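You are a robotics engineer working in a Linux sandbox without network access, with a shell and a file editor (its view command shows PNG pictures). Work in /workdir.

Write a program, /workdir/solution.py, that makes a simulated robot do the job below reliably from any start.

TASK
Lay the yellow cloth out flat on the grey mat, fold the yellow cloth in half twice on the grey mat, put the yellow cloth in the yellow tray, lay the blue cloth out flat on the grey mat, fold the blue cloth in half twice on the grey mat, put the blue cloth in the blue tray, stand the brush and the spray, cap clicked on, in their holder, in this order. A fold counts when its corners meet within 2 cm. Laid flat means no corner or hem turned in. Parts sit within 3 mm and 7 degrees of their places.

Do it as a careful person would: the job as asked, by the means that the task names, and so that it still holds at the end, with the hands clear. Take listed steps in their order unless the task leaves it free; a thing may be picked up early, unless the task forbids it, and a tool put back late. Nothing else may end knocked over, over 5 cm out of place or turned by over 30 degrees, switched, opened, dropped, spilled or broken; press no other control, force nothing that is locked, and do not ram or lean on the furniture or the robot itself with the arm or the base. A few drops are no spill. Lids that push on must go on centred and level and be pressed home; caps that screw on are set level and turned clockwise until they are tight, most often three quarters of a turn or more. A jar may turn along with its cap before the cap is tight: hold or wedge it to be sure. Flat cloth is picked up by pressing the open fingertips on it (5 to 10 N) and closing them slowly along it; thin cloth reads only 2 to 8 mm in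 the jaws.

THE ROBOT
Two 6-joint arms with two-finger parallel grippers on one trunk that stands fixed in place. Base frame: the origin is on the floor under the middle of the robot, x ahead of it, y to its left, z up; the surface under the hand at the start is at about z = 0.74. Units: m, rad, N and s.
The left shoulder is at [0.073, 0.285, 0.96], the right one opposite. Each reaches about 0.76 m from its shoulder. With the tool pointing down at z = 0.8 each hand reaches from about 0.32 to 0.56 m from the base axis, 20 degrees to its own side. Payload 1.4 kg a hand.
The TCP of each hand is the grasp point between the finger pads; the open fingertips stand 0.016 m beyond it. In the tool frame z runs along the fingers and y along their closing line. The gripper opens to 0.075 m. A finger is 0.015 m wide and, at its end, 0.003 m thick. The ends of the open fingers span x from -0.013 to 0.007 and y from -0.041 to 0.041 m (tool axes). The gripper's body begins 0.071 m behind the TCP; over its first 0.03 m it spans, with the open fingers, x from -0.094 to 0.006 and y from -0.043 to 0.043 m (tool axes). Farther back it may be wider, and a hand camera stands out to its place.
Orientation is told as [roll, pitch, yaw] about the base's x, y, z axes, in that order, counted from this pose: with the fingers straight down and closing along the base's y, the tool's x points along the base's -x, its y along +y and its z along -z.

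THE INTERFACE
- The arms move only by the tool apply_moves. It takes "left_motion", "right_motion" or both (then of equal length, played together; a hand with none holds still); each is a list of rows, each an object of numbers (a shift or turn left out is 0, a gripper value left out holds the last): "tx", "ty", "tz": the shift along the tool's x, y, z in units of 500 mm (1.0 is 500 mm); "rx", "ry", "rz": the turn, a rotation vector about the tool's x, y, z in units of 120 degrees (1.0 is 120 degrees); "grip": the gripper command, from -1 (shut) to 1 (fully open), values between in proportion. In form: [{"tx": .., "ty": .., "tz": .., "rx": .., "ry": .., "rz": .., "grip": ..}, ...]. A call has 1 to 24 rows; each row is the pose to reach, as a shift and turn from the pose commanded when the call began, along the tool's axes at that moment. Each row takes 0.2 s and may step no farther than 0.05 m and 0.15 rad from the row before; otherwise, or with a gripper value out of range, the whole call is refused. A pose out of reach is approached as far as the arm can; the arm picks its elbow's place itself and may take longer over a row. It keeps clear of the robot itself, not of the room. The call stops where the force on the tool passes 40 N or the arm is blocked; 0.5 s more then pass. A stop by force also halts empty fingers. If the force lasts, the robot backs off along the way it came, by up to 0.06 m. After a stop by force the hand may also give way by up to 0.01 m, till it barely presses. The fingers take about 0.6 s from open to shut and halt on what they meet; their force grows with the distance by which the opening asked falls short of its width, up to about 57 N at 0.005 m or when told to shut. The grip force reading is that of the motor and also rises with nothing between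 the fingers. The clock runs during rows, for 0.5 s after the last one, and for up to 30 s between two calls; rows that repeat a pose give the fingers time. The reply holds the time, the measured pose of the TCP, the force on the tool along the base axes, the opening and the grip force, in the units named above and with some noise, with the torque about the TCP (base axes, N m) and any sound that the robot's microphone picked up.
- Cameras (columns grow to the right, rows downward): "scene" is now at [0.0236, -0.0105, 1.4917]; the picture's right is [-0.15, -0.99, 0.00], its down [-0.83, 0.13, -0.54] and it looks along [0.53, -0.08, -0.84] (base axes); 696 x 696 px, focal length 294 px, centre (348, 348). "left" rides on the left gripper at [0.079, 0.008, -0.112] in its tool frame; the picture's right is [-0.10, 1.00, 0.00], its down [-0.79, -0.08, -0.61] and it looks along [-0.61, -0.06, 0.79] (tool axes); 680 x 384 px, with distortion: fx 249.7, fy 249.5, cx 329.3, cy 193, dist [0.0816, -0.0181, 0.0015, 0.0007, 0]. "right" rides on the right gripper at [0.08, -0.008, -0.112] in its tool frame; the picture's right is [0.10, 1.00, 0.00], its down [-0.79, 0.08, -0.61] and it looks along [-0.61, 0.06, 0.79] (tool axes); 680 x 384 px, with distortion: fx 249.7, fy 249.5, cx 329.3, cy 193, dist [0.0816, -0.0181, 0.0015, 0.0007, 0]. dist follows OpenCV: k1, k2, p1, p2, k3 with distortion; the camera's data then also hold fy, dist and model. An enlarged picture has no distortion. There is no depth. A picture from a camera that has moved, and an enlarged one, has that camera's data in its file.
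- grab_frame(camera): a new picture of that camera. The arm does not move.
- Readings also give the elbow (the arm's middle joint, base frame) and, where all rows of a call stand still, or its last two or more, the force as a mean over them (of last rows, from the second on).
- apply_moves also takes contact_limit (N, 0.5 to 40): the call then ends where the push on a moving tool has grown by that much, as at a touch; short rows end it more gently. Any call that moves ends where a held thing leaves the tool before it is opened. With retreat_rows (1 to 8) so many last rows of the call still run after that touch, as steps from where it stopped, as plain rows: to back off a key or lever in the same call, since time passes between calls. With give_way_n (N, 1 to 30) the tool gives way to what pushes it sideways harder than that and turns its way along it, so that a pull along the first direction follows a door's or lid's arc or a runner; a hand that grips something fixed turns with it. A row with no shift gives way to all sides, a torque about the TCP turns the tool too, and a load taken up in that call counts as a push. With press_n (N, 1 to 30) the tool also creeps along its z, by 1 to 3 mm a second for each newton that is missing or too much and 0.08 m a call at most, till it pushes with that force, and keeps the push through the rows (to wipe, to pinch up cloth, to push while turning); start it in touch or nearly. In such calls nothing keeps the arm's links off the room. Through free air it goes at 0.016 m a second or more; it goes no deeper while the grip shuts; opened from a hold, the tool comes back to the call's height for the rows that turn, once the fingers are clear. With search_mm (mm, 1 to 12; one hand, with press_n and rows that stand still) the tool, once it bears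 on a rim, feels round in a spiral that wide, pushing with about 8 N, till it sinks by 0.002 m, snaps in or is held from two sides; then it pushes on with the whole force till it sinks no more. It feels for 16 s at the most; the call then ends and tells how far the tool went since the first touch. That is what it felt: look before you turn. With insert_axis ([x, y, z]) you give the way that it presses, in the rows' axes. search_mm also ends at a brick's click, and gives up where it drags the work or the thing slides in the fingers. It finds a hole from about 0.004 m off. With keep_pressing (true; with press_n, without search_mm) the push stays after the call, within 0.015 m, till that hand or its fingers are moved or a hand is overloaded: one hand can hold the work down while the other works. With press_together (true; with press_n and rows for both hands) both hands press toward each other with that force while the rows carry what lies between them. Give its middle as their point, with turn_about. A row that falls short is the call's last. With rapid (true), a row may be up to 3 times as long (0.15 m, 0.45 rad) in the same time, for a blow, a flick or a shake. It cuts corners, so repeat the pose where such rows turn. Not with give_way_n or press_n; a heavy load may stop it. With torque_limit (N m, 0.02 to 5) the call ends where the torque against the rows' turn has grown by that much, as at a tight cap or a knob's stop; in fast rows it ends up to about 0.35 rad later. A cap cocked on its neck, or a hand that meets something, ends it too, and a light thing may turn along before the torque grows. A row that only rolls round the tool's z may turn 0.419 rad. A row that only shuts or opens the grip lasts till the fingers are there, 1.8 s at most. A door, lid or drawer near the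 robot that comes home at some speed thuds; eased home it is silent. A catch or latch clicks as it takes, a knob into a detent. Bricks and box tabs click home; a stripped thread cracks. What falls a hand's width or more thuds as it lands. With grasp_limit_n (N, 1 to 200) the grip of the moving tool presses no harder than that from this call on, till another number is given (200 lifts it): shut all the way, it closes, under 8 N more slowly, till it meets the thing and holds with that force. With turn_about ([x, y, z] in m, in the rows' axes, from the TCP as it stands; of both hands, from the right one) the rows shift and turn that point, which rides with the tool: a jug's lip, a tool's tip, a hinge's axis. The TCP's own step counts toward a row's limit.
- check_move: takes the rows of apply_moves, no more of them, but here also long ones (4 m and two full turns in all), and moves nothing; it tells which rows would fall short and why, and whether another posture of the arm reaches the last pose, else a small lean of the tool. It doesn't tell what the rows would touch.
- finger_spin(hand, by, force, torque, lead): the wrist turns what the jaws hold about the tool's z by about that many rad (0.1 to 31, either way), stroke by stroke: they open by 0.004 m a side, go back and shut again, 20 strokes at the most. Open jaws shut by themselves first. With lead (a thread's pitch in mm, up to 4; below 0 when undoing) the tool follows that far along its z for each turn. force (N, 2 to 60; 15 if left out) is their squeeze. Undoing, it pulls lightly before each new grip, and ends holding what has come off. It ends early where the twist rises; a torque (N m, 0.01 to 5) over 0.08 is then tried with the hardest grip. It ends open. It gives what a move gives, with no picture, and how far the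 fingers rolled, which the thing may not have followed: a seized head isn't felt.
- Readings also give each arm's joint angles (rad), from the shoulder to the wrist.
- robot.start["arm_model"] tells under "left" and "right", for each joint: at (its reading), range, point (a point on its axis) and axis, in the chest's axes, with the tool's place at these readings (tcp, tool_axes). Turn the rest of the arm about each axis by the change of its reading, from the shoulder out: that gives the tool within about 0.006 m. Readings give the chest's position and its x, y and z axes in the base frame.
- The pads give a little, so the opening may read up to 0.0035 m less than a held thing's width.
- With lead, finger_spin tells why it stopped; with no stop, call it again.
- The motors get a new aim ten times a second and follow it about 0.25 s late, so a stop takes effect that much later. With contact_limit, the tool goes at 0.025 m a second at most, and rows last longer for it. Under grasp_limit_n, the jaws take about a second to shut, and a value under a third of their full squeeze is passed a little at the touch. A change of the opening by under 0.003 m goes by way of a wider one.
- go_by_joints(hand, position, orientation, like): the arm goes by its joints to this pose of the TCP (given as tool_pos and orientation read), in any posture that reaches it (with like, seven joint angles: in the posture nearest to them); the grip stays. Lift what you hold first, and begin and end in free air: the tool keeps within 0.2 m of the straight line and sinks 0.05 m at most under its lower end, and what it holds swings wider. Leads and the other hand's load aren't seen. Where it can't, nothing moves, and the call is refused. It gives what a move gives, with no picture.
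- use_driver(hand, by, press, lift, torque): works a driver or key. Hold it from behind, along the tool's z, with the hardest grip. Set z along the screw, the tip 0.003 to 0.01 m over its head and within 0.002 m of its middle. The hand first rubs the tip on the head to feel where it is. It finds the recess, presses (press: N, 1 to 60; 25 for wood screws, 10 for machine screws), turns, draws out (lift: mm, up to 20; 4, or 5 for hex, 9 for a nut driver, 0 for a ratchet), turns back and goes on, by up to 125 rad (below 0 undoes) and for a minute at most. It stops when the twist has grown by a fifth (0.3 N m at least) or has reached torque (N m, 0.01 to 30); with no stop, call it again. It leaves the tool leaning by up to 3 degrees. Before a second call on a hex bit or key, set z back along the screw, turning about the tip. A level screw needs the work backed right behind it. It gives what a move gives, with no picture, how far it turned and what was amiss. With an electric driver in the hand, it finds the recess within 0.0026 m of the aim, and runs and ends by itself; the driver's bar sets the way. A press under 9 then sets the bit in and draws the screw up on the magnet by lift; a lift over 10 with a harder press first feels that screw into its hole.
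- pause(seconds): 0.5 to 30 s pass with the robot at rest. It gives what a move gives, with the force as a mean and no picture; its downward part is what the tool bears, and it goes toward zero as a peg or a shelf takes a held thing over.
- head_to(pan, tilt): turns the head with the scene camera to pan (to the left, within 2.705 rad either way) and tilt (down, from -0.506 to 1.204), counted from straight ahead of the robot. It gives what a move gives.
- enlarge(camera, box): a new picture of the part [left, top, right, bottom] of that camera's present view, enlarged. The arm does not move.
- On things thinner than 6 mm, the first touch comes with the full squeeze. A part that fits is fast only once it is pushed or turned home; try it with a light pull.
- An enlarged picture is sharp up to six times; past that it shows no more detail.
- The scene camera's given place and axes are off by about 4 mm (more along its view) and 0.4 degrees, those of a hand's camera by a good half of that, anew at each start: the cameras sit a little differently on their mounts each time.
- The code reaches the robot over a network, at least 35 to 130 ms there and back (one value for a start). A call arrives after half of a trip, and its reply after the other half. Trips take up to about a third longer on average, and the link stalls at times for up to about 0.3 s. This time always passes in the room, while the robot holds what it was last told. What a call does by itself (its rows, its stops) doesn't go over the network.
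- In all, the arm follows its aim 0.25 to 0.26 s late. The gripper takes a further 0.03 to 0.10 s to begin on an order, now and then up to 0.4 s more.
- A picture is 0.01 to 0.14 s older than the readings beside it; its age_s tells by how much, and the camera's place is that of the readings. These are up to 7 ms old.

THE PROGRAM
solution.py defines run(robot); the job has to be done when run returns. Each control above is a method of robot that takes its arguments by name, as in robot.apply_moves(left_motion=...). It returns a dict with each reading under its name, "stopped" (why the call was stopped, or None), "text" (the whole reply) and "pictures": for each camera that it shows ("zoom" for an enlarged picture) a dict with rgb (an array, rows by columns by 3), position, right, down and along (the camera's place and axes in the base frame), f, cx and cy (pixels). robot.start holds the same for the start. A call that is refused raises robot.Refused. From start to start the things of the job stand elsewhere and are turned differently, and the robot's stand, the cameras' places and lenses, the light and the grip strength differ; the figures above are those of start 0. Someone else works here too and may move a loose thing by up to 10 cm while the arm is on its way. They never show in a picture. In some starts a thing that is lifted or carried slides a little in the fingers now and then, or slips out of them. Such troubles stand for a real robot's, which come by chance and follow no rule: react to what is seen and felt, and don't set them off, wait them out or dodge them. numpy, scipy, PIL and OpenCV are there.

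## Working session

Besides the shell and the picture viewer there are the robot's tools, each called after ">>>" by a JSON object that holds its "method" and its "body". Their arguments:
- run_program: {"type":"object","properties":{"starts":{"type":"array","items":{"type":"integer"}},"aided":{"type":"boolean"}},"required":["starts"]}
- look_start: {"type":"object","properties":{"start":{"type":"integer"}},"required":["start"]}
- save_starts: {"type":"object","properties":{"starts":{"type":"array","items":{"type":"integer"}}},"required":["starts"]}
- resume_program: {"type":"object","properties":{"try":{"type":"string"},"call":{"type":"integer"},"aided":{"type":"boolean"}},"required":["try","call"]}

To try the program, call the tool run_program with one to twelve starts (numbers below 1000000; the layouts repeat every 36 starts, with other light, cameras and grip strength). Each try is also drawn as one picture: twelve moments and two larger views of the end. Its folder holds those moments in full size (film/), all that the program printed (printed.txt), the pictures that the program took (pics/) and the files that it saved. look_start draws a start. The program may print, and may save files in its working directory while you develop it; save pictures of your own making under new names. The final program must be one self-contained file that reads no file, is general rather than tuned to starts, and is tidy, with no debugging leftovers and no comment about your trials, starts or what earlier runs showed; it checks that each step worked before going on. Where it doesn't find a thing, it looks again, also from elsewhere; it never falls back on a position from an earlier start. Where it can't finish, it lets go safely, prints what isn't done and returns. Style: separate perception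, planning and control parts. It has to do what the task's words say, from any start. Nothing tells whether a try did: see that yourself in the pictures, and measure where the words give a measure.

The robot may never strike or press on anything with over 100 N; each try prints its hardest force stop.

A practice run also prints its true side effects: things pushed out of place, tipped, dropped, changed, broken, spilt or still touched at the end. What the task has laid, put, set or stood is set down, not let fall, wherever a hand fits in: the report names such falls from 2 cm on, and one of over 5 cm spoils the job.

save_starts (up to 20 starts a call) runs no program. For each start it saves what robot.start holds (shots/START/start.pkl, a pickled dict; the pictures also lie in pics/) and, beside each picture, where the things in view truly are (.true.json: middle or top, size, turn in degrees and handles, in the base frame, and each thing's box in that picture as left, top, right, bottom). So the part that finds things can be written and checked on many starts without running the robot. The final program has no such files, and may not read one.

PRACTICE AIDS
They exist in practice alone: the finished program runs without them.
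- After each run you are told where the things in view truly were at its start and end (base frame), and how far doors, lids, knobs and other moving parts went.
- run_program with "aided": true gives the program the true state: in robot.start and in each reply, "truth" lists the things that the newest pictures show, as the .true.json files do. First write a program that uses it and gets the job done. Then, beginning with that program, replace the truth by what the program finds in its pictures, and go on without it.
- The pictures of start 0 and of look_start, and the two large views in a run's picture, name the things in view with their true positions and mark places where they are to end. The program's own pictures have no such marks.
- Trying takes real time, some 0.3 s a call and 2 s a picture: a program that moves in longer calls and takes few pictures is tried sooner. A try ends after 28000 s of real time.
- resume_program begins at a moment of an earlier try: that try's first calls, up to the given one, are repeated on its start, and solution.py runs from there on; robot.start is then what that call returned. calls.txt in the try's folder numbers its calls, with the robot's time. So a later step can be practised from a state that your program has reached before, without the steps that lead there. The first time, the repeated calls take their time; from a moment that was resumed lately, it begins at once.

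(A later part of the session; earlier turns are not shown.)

View /tmp/a.png

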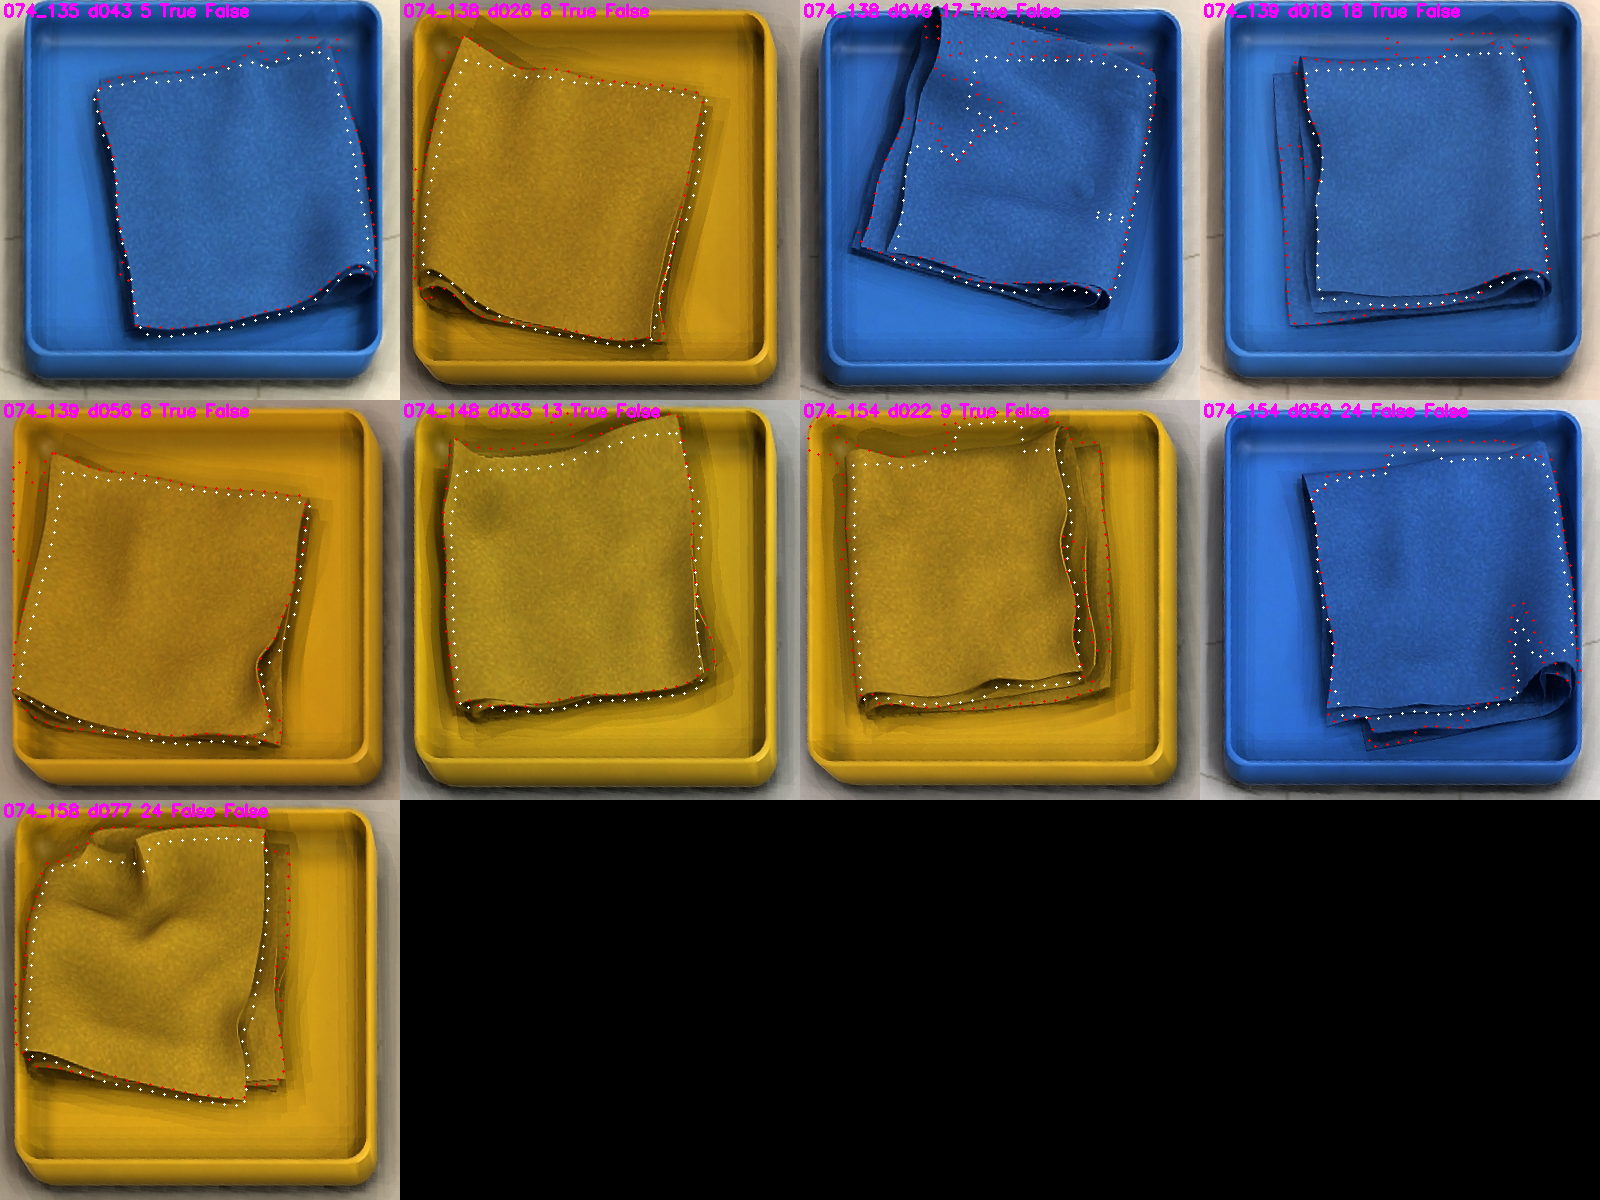

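```bash
cd /workdir; ls; wc -l src/*.py; cat src/45_clothplan.py
```

```text
build.py
cal
dev
kin0.py
pics
runs
shots
solution.py
src
src_bak1
src_bak10
src_bak2
src_bak3
src_bak4
src_bak5
src_bak6
src_bak7
src_bak8
src_bak9
start0
tbl.py
    26 src/00_head.py
   265 src/10_geometry.py
   167 src/20_calib.py
   387 src/30_cloth.py
   248 src/35_items.py
   215 src/40_plan.py
   438 src/45_clothplan.py
   151 src/47_itemplan.py
   297 src/50_control.py
    49 src/60_setup.py
   213 src/70_clothhands.py
   134 src/75_itemhand.py
   289 src/80_clothjob.py
   127 src/85_itemjob.py
    37 src/90_job.py
  3043 total
# ----------------------------------------------------------------------------
# Planning: spreading, folding and stowing a cloth
# ----------------------------------------------------------------------------

HEM_INSET = 0.009  # of the outer fingertip from both hems at a corner
SKIM_INSET = 0.028  # of a pinch from the outline, where the lower layers are to be left lying
HANGING = CLOTH_SIDE - HEM_INSET - PINCH_OPENING  # the length of the cloth below the hands
TAUT = 0.012  # how much farther apart than the hem is long the soft arms are told to go
DRAG_HEIGHT, UNHOOK_HEIGHT, STOW_HEIGHT = 0.055, 0.125, 0.05
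UNHOOK_GAP = 0.042  # a pinch nearer to a tray draws the cloth tight round its rim
WIPE_HEIGHT = 0.0045  # of the wiping finger at the end of its stroke
EDGE_ROLL = 0.045  # lowers the finger that slides along the mat
EDGE_GAP = 0.01  # from the cloth, at which that finger is set down
FOLD_INSET = 0.014  # of a fold's pinch from the edge
FOLD_LEAD = 0.002  # by which the half that ends on top gains on the other
END_SHARE = 0.6  # of the way from the spine to the hems, at which the once-folded cloth's end is taken
END_HELD = 0.04  # how much of that end the jaws gather
END_ROLLS = (0.8, 0.65, 0.5, 0.25, 0.0)  # by which the hand turns along with that end, as far as it can
OVERSHOOT = 0.015  # by which it is carried farther, as the outer layer lags
RAMPS = (1.0, 0.55)  # shares of the full run-up for a shallow touchdown


@dataclass
class Carry:
    """A pinch by one or both hands, and the way they then go."""
    pinches: dict
    way: list  # poses per hand, step by step
    onward: np.ndarray  # the direction in which the cloth is laid down


@dataclass
class Grasp:
    """Two places by which to hang a cloth, whose bulk lies left of the line from the first to the second."""
    places: np.ndarray
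    ways: np.ndarray  # the direction of the held edge from each place
    opening: float
    gap: float  # between the hands
    widest: float  # the gap up to which they feel for the cloth to come taut


@dataclass
class Hang(Carry):
    """A carry with the cloth taut between the hands; its way down is planned once the gap between them is known."""
    grasp: Grasp
    yaws: dict
    end: np.ndarray  # where the middle between the hands ends
    ramp: float  # how much of the run-up for a shallow touchdown there is room for
    flipped: bool  # whether the cloth is laid on its other face

    def stations(self, gap):
        """The way down: the tail meets the table at a shallow angle, so that it is drawn out and not tucked under."""
        steps = [(HANGING + 0.03 + 0.06 * self.ramp, HANGING + 0.035), (HANGING + 0.02 + 0.055 * self.ramp, HANGING + 0.006),
                 (HANGING + 0.005 * self.ramp, HANGING - 0.022), (0.075, 0.06)]
        return [(self.end - self.onward * short, height, gap, 0.0) for short, height in steps]


@dataclass
class Slide:
    """Shut fingertips that press on the cloth and shift it."""
    pinches: dict
    shifts: dict


def pair_way(room, stations, yaws, leans):
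    """Both hands' poses along stations of (middle, height, gap, turn), or None."""
    way = []
    for middle, height, gap, turn in stations:
        points = {hand: at(middle + SIDE[hand] * gap / 2 * along(np.pi / 2 + turn), height) for hand in HANDS}
        holds = pair_of_holds(room, points, {hand: yaws[hand] + turn for hand in HANDS},
                              {hand: leans[hand] * along(yaws[hand] + turn) for hand in HANDS})
        if holds is None:
            return None
        way.append({hand: hold.pose() for hand, hold in holds.items()})
    halfway = ({hand: a[hand].towards(b[hand], 0.5) for hand in HANDS} for a, b in zip(way, way[1:]))
    return way if all(map(room.apart, halfway)) else None


def rising(start, end, count=3):
    """Stations from one to the other that gain their height and their gap early."""
    return [tuple(a + (min(1.0, 1.5 * share) if k in (1, 2) else share) * (b - a) for k, (a, b) in enumerate(zip(start, end)))
            for share in np.linspace(0, 1, count + 1)]


def station_of(pinches, height):
    left, right = (pinches[hand].place for hand in HANDS)
    return (left + right) / 2, height, norm(left - right), wrap(heading(left - right) - np.pi / 2)


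def flat_places(mat):
    """Where a flat cloth is best laid: on the mat, or else near it."""
    y = np.clip(0.0, mat.middle[1] - 0.012, mat.middle[1] + 0.012)
    return [np.array([mat.middle[0] + x, y]) for x in (-0.005, -0.02, 0.012, -0.035, 0.03, 0.055, -0.06, 0.08)]


def hem_grasp(hem):
    inward = np.array([left_of(hem.ways[0]), -left_of(hem.ways[1])])
    gap = min(CLOTH_SIDE, hem.length + 0.04) - 2 * HEM_INSET
    return Grasp(hem.ends + HEM_INSET * hem.ways + (HEM_INSET + PINCH_OPENING / 2) * inward, hem.ways, PINCH_OPENING, gap, gap)


def skim_grasps(cloth, held):
    """Grasps of the top layer alone, the best first: wide, far off the cloth's middle, and not at the edge last held."""
    options = []
    for a, b in itertools.permutations(cloth.core(SKIM_INSET), 2):
        way, gap = unit(b - a), min(norm(b - a), 0.2)
        offset = left_of(way) @ (cloth.middle - a)
        if gap > 0.085 and offset > -0.005:
            grasp = Grasp((a + b) / 2 + np.outer([-gap / 2, gap / 2], way), np.array([way, -way]), SKIM_OPENING, gap + TAUT, 0.26)
            options.append((gap + 2 * offset - 0.05 * np.clip(-held @ left_of(way), 0.0, 1.0) ** 4, grasp))
    return sorted(options, key=lambda option: -option[0])


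def hanging_pinches(room, cloth, grasp, way):
    """Pinches for laying the held edge away from the robot (way 1) or toward it (-1), with cost and yaws; or None."""
    places, ways = (dict(zip(HANDS, pair[::-int(way)])) for pair in (grasp.places, grasp.ways))
    if abs(wrap(heading(places["left"] - places["right"]) - np.pi / 2)) > 1.75:
        return None
    options = {}
    for hand in HANDS:
        best = heading(ways[hand])
        options[hand] = pinch_options(room, hand, cloth, places[hand], best + np.add.outer([0, np.pi], [-0.5, -0.25, 0, 0.25, 0.5]).ravel(),
                                      lambda yaw: 8 * wrap(yaw - best, np.pi) ** 2 + 1.7 * (np.cos(yaw - best) < 0), grasp.opening)
    pair = pair_of_pinches(room, options)
    return pair and (*pair, {hand: wrap(pair[1][hand].yaw - heading(ways[hand]) - SIDE[hand] * np.pi / 2) for hand in HANDS})


def spreading(room, hand, inner, yaw, onward):
    """Ways to open the jaws on the table while the inner finger stays at this place."""
    anchor = -np.sign(left_of(along(yaw)) @ onward)
    end = inner - anchor * PINCH_OPENING / 2 * left_of(along(yaw))
    rows = leaning_pinches(room, hand, [inner - 0.035 * onward, end], yaw, anchor=anchor)
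    return [row[-1] for row in rows if abs(row[-1].yaw - yaw) < 1e-6]


def plain_way_down(room, hang, gap):
    """The way down, with this gap, to where the jaws just open; or None."""
    return pair_way(room, hang.stations(gap) + [(hang.end, 0.012, gap, 0.0)], hang.yaws, dict.fromkeys(HANDS, 0.1))


def plan_laying(room, hang, gap):
    """The way down with this gap between the hands, and the pinches (if any) that are undone at its end; or None."""
    if hang.flipped:
        way = plain_way_down(room, hang, gap)
        return way and (way, {})
    spreads = [spreading(room, hand, hang.end + [0, SIDE[hand] * gap / 2], hang.yaws[hand], hang.onward) for hand in HANDS]
    spread = next((dict(zip(HANDS, pair)) for pair in itertools.product(*spreads)
                   if room.apart({hand: pinch.pose(0, 0) for hand, pinch in zip(HANDS, pair)})), None)
    way = spread and pair_way(room, hang.stations(gap), hang.yaws, {hand: spread[hand].lean for hand in HANDS})
    return way and (way, spread)


def plan_hang(room, cloth, grasp, flipped=False):
    """Lift the cloth by this grasp and lay it down on the mat. Returns the cost and the plan, or None."""
    plans = []
    for way in (1.0, -1.0):
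        pair = hanging_pinches(room, cloth, grasp, -way if flipped else way)
        for ramp, (rank, target) in itertools.product(RAMPS, enumerate(flat_places(room.mat))) if pair else ():
            cost, pinches, yaws = pair
            onward, start = np.array([way, 0.0]), station_of(pinches, 0.04)
            hang = Hang(pinches, [], onward, grasp, yaws, target + onward * (HANGING - CLOTH_SIDE / 2), ramp, flipped)
            laying = plan_laying(room, hang, grasp.gap)
            hang.way = laying and pair_way(room, rising(start, hang.stations(grasp.gap + TAUT)[0]), yaws,
                                           {hand: laying[1][hand].lean if laying[1] else 0.1 for hand in HANDS})
            if hang.way:
                plans.append((cost + 0.1 * rank + 2 * (1 - ramp) + 0.3 * abs(start[3]), hang))
                break
    return min(plans, key=lambda plan: plan[0], default=None)


def one_handed(room, hand, pinch, route, onward):
    """The carry along a route of (place, height, turn), or None."""
    holds = [reachable_hold(room, hand, at(place, height), pinch.yaw + turn) for place, height, turn in route]
    if all(holds) and all(room.way_in({hand: pose}) is not None for pose in (pinch.pose(0.04), holds[-1].pose())):
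        return Carry({hand: pinch}, [{hand: hold.pose()} for hold in holds], onward)
    return None


def plan_drag(room, hand, cloth, corner, end):
    """Draw the cloth by a corner to this place; or None."""
    onward, best = unit(end - corner.place), heading(corner.inward) + np.pi / 2
    turn = wrap(heading(onward) - heading(-corner.inward))
    options = pinch_options(room, hand, cloth, corner.place,
                            [best + more + half for more in (-0.6, -0.3, 0, 0.3, 0.6) for half in (0, np.pi)],
                            lambda yaw: 2 * wrap(yaw - best, np.pi) ** 2, NARROW_OPENING)
    plans = (one_handed(room, hand, pinch, [(pinch.place, DRAG_HEIGHT, 0.0), (end - 0.02 * onward, DRAG_HEIGHT, turn), (end, 0.012, turn)], onward)
             for _, pinch in options[:8])
    return next(filter(None, plans), None)


def plan_unhook(room, cloth, tray):
    """Lift the cloth's top layer straight up off a tray that it lies on or in, and draw it onto the mat; or None."""
    side, rim = np.sign(tray.middle[1] - room.mat.middle[1]), contact(cloth, tray)
    hand, places = "left" if side > 0 else "right", cloth.places(0.02)
    beyond = abs(tray.offset(places)).max(1) - TRAY_HALF
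    places = places[beyond > UNHOOK_GAP if (beyond > UNHOOK_GAP).any() else beyond < -UNHOOK_GAP]
    if not len(places):
        return None
    place = places[np.linalg.norm(places - rim, axis=1).argmin()]
    for turn, beyond in itertools.product((0.0, 0.5, -0.5, 1.0, -1.0), (0.08, 0.04, 0.0, -0.05)):
        end = room.mat.place([-0.01, -side * beyond])
        onward, clear = unit(end - place), place + 0.04 * unit(place - rim) + 0.04 * unit(end - place)
        route = [((place + rim) / 2, 0.045, 0.0), (rim, 0.075, 0.0), (rim, UNHOOK_HEIGHT, 0.0), (clear, UNHOOK_HEIGHT, 0.0),
                 (clear + 0.11 * onward, DRAG_HEIGHT, 0.0), (end - 0.02 * onward, DRAG_HEIGHT, 0.0), (end, 0.02, 0.0)]
        for pinch, in leaning_pinches(room, hand, [place], azimuth(room, hand, place) + turn, opening=SKIM_OPENING)[:2]:
            plan = one_handed(room, hand, pinch, route, onward)
            if plan:
                return plan
    return None


def sweeps(cloth, end, things):
    """Whether the cloth would be drawn over one of these places on its way."""
    hull = cv2.convexHull(np.vstack([cloth.outline[::5], end]).astype(np.float32))
    return any(cv2.pointPolygonTest(hull, (float(x), float(y)), True) > -0.008 for x, y in things)


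def plan_opening_drag(room, cloth, things, shunned):
    """The drag onto the mat that is likeliest to open the cloth, rather not by a corner at the shunned places; or None."""
    options = []
    for corner in cloth.corners:
        merit = 0.5 * corner.quality + 0.2 * (2.2 - corner.angle) - sum(norm(corner.place - place) < 0.04 for place in shunned)
        for offset in itertools.product(np.arange(-0.12, 0.13, 0.04), repeat=2):
            end = room.mat.place(offset)
            way = unit(end - corner.place)
            if norm(end - corner.place) > 0.08 and corner.angle < 2.3:
                cost = 6 * norm(end - 0.17 * way - room.mat.middle) - unit(corner.place - cloth.middle) @ way - merit
                options.append((cost + sweeps(cloth, end, things), corner, end))
    tried = []
    for _, corner, end in sorted(options, key=lambda option: option[0]):
        for hand in sorted(HANDS, key=lambda hand: -SIDE[hand] * (corner.place[1] + end[1] / 2)):
            base = room.arms[hand].base[:2]
            if max(norm(end - base), norm(corner.place - base) - 0.04) < 0.6 and tried.count((corner.index, hand)) < 4:
                tried.append((corner.index, hand))
                plan = plan_drag(room, hand, cloth, corner, end)
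                if plan:
                    return plan
    return None


def touches(room, hand, spot, shift):
    """The ways to set shut fingertips on this spot and take them on by this shift, each with its cost, the cheapest first."""
    options = []
    for turn in (0, -0.5, 0.5, -1.0, 1.0):
        yaw = azimuth(room, hand, spot) + turn
        place = spot + 0.004 * along(yaw)
        options += [(2 * (pinch.lean - 0.15) ** 2 + 0.2 * abs(turn), pinch) for pinch, _ in
                    leaning_pinches(room, hand, [place, place + shift], yaw, opening=0.0) if pinch.lean > 0.05]
    return sorted(options, key=lambda option: option[0])


def plan_slide(room, spots, shifts):
    """Both hands' fingertips on these two spots, to go on by these shifts; or None."""
    plans = []
    for order in ((0, 1), (1, 0)):
        if spots[order[0]][1] < spots[order[1]][1] - 0.06:
            continue
        pair = pair_of_pinches(room, {hand: touches(room, hand, spots[k], shifts[k]) for hand, k in zip(HANDS, order)})
        moves = {hand: shifts[k] for hand, k in zip(HANDS, order)}
        if pair and room.apart({hand: pinch.pose().moved(np.r_[moves[hand], 0.0]) for hand, pinch in pair[1].items()}):
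            plans.append((pair[0], Slide(pair[1], moves)))
    return min(plans, key=lambda plan: plan[0])[1] if plans else None


def plan_unsnag(room, hand):
    """Lay a cloth that hangs from a parked hand across the mat, where the other hand can pin it; or None."""
    middle = np.array([min(room.mat.middle[0], 0.45), np.clip(room.mat.middle[1], -0.02, 0.08)])
    onward, parked = np.array([0.0, SIDE[hand]]), parking_pose(hand)
    slide = plan_slide(room, [middle + 0.14 * onward, middle], np.zeros((2, 2)))
    above = parked.moved(np.r_[middle - 0.03 * onward - parked.tip[:2], 0.0])
    return slide and Carry(slide.pinches, [{hand: above}, {hand: above.moved(-0.15 * UP)}, {hand: slide.pinches[hand].pose(0.015)}], onward)


def spot_within(cloth, start, way):
    """The first place from start along this way that has room for a fingertip on the cloth."""
    places = start + np.outer(np.arange(-0.01, 0.09, 0.001), way)
    return places[(cloth.grid.look_up(cloth.depth, places) > 0.008).argmax()]


def plan_stretch(room, cloth, quad):
    """Pin one end of the shortest side and pull at the other, nearer to the pleat, to draw that out; or None."""
    k = int(quad.lengths.argmin())
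    a, b, beyond_b, beyond_a = np.roll(quad.corners, -k, 0)
    if cloth.pleat_share(a, b) > 0.5:
        a, b, beyond_a, beyond_b = b, a, beyond_b, beyond_a
    for pulled, pinned in ((0.05, 0.05), (0.05, 0.25), (0.25, 0.25), (0.25, 0.5), (0.5, 0.5), (0.05, 0.6), (0.25, 0.9)):
        start, opposite, pin = a + pulled * (beyond_a - a), b + pulled * (beyond_b - b), b + pinned * (beyond_b - b)
        way, missing = unit(start - opposite), CLOTH_SIDE - norm(start - opposite)
        for back in (0.0, 0.06) if missing > 0.003 else ():
            spots = [spot_within(cloth, start, -way), spot_within(cloth, pin + (0.012 + back) * way, way)]
            plan = plan_slide(room, spots, [(missing + 0.006) * way, np.zeros(2)])
            if plan:
                return plan
    return None


def plan_corner_pull(room, cloth, quad, k):
    """Pin the cloth and pull a rumpled corner out along the diagonal; or None."""
    start, way = quad.corners[k], quad.inward(k)
    pull = -(min(quad.corner_gaps[k], 0.03) + 0.006) * way
    plans = (plan_slide(room, [spot_within(cloth, start, way), start + far * turned(way, angle)], [pull, np.zeros(2)])
             for far, angle in ((0.25, 0.0), (0.18, 0.0), (0.2, 0.45), (0.2, -0.45)))
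    return next(filter(None, plans), None)


def plan_wipe(room, edge, inward, inset):
    """A pinch to open toward this place of the outline, one finger pinning the cloth and the other wiping it out; or None."""
    options, opening = [], float(np.clip(inset, PINCH_OPENING, 0.07))
    for hand, half, turn in itertools.product(HANDS, (1, -1), (0.0, 0.35, -0.35)):
        way = turned(inward, turn)
        pinned = edge + inset * way
        rows = leaning_pinches(room, hand, [pinned, pinned - opening / 2 * way], heading(way) - half * np.pi / 2,
                               opening=opening, anchor=half, roll=-half * WIPE_HEIGHT / opening)
        options += [(abs(wrap(pinch.yaw - azimuth(room, hand, pinned))) + 2 * abs(pinch.lean - 0.1) + 4 * abs(turn), hand, pinch)
                    for _, pinch in rows]
    plans = ({hand: pinch} for _, hand, pinch in sorted(options, key=lambda option: option[0])[:6]
             if room.way_in({hand: pinch.pose(0.04, 0.0)}) is not None)
    return next(plans, None)


def plan_corner_wipe(room, cloth, quad, k):
    return plan_wipe(room, quad.corners[k], quad.inward(k), max(PINCH_OPENING, 2 * quad.corner_gaps[k] + 0.02))


def skew_of(quad, mat):
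    return wrap(heading(quad.midpoints[0] - quad.midpoints[2]) - mat.yaw, np.pi / 2)


def plan_shift(room, cloth, quad):
    """Draw the spread cloth toward the mat's middle, and square with it, by the two corners that lead; or None."""
    way = flat_places(room.mat)[0] - quad.middle
    k = quad.facing(way)
    ends = [(quad.corners[j], quad.inward(j)) for j in (k, (k + 1) % 4)]
    for share, inset in itertools.product((1.0, 0.5), (0.0, 0.2)):
        shift, turn = share * unit(way) * min(norm(way), 0.09), -share * np.clip(skew_of(quad, room.mat), -0.3, 0.3)
        spots = [spot_within(cloth, corner + inset * (other - corner), inward) for (corner, inward), (other, _) in zip(ends, ends[::-1])]
        plan = plan_slide(room, spots, [quad.middle + shift + turned(spot - quad.middle, turn) - spot for spot in spots])
        if plan:
            return plan
    return None


def fold_pinches(room, left, right):
    """Pinches that close across the line between these ends; or None."""
    options = {}
    for hand, end, way in zip(HANDS, (left, right), (unit(right - left), unit(left - right))):
        rows = leaning_pinches(room, hand, [end + FOLD_INSET * way], heading(way), opening=NARROW_OPENING)
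        options[hand] = sorted(((2 * (pinch.lean - 0.15) ** 2, pinch) for pinch, in rows), key=lambda option: option[0])
    pair = pair_of_pinches(room, options)
    return pair and pair[1]


def plan_fold(room, pinches, target, onward, ramp):
    """Lift a cloth double by pinches on its middle line and lay it down with its middle at target; or None."""
    start, pleat = station_of(pinches, 0.03), NARROW_OPENING / 2
    gap, turn = start[2] + 0.003, start[3] + wrap(heading(onward) - start[3], np.pi)
    length = CLOTH_SIDE / 2 - pleat
    end = target + onward * (length - CLOTH_SIDE / 4)
    steps = [(length + 0.11 * ramp, length + 0.02), (length + 0.015 + 0.05 * ramp, length + 0.003), (length + 0.02, length - 0.015),
             (length / 2 + 0.03, length / 2), (0.055, 0.03), (0.016, 0.026), (0.0, 0.009),
             (-0.004, 0.013), (-pleat - 0.008, 0.014)]  # the open jaws topple the pleat, clear of the upper layer
    stations = [(end - onward * short, height, gap, turn) for short, height in steps]
    yaws, leans = ({hand: value(pinch) for hand, pinch in pinches.items()}
                   for value in (lambda pinch: pinch.yaw - start[3], lambda pinch: pinch.lean))
    way = (pair_way(room, stations[:1], yaws, leans) and pair_way(room, stations[-1:], yaws, leans)
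           and pair_way(room, rising((start[0], length + 0.025, gap, start[3]), stations[0], 2) + stations[1:], yaws, leans))
    return way and Carry(pinches, [{hand: pinch.pose(0.03) for hand, pinch in pinches.items()}] + way, onward)


def plan_first_fold(room, cloth, quad, tray):
    """Fold the flat cloth and lay it on the mat where a hand can fold it again and draw it to the tray; or None."""
    far_left, near_left, near_right, far_right = np.roll(quad.corners, -quad.facing(np.array([0.0, 1.0])), 0)
    pinches = fold_pinches(room, *np.array([cloth.halfway(near_left, far_left), cloth.halfway(near_right, far_right)]) - [FOLD_LEAD, 0.0])
    targets = room.mat.place(list(itertools.product(np.arange(-0.09, 0.1, 0.03), (-0.028, 0.0, 0.028))))
    strip = np.array([[1, -2], [1, 2], [-1, 2], [-1, -2]]) * CLOTH_SIDE / 3.7
    seconds = ((plan_second_fold(room, target + strip, tray), target) for target in targets if pinches and 0.37 < target[0] < 0.48)
    options = [(second[0] + 0.5 * (1 - ramp), ramp, target) for second, target in seconds if second for ramp in RAMPS]
    plans = (plan_fold(room, pinches, target, along(0.0), ramp) for _, ramp, target in sorted(options, key=lambda option: option[0]))
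    return next(filter(None, plans), None)


def edge_pinches(room, hand, edge, inward, held):
    """Pinches that gather all layers from outside this place of the outline, against a finger that stays so far within."""
    pinches, opening = [], held + EDGE_GAP
    for yaw in sorted(heading(inward) + np.array([1, -1]) * np.pi / 2, key=lambda yaw: abs(wrap(yaw - azimuth(room, hand, edge)))):
        anchor, place = np.sign(left_of(along(yaw)) @ inward), edge + (held - opening / 2) * inward + 0.002 * along(yaw)
        pinches += [pinch for pinch, in leaning_pinches(room, hand, [place], yaw, opening=opening, anchor=anchor, roll=anchor * EDGE_ROLL)]
    return pinches


def plan_second_fold(room, corners, tray):
    """Turn one end of the once-folded cloth, whose corners are given from its spine on, over onto the other; or None.

    Returns the cost, the carry and the wipe that opens the held edge. The closed corner is to face the tray.
    """
    ends = corners[:2] + END_SHARE * (corners[:1:-1] - corners[:2])
    start, end = sorted(ends, key=lambda place: norm(place - tray.middle))
    onward, spine = unit(end - start), corners[:2].mean(0)
    root, run = start + END_HELD * onward, norm(end - start) - 2 * END_HELD + OVERSHOOT
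    steps = [(0.1 * run, 0.03, 0.15), (0.29 * run, 0.06, 0.45), (0.5 * run, 0.075, 0.8), (0.75 * run, 0.062, 1.0),
             (0.95 * run, 0.036, 1.0), (run, 0.015, 1.0), (run + 0.01, 0.019, 1.0), (run + 0.045, 0.019, 0.8)]
    options = [(abs(pinch.lean - 0.1) + 3 * (END_ROLLS[0] - roll), hand, pinch, roll)
               for hand in HANDS for pinch in edge_pinches(room, hand, start, onward, END_HELD) for roll in END_ROLLS]
    for cost, hand, pinch, roll in sorted(options, key=lambda option: option[0]):
        way = [tip_pose(at(root + far * onward, height), tilted(-share * roll * onward) @ pinch.pose().R) for far, height, share in steps]
        if room.allows(hand, *way[::-1]) and room.way_in({hand: pinch.pose(0.04)}) is not None:
            return (plan_stow(room, spine, unit(onward - unit(spine - corners.mean(0))), tray)
                    and (cost, Carry({hand: pinch}, [{hand: pose} for pose in way], onward), plan_wipe(room, end, -onward, 0.06)))
    return None


def plan_nudge(room, cloth, quad, k, pile):
    """Slide this corner of a folded cloth's top layer onto those below; or None."""
    spot = pile.top + 0.018 * quad.inward(k)
    options = [(cost, hand, pinch) for hand in HANDS for cost, pinch in touches(room, hand, spot, pile.shift)[:3]]
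    return next((Slide({hand: pinch}, {hand: pile.shift}) for _, hand, pinch in sorted(options, key=lambda option: option[0])
                 if room.way_in({hand: pinch.pose(0.04)}) is not None), None)


def plan_pile_wipe(room, cloth, quad, k):
    return plan_wipe(room, farthest(cloth.outline, -quad.inward(k)), quad.inward(k), 0.065)


def plan_stow(room, corner, inward, tray):
    """Gather the folded cloth's closed corner from outside, and draw it over the rim and along the tray's diagonal; or None."""
    hand = "left" if tray.middle[1] > room.mat.middle[1] else "right"
    onward = max((unit(turned(c, tray.yaw)) for c in SQUARE), key=lambda way: way @ unit(tray.middle - corner - 0.1 * inward))
    held, turn = PINCH_OPENING - EDGE_GAP, wrap(heading(onward) - heading(-inward))
    end = tray.middle + onward * (CLOTH_SIDE / 8 ** 0.5 - held + 0.024)
    for pinch in edge_pinches(room, hand, corner, inward, held):
        start = pinch.pose(0.03, 0.0).tip[:2]
        route = [(start - 0.015 * inward, STOW_HEIGHT, 0.0), (end - 0.2 * onward, STOW_HEIGHT, turn),
                 (end - 0.08 * onward, STOW_HEIGHT, turn), (end - 0.015 * onward, 0.034, turn), (end, TRAY_FLOOR + 0.008, turn)]
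        if (start - route[1][0]) @ onward > 0:
            del route[1]
        plan = one_handed(room, hand, pinch, route, onward)
        if plan:
            return plan
    return None
```

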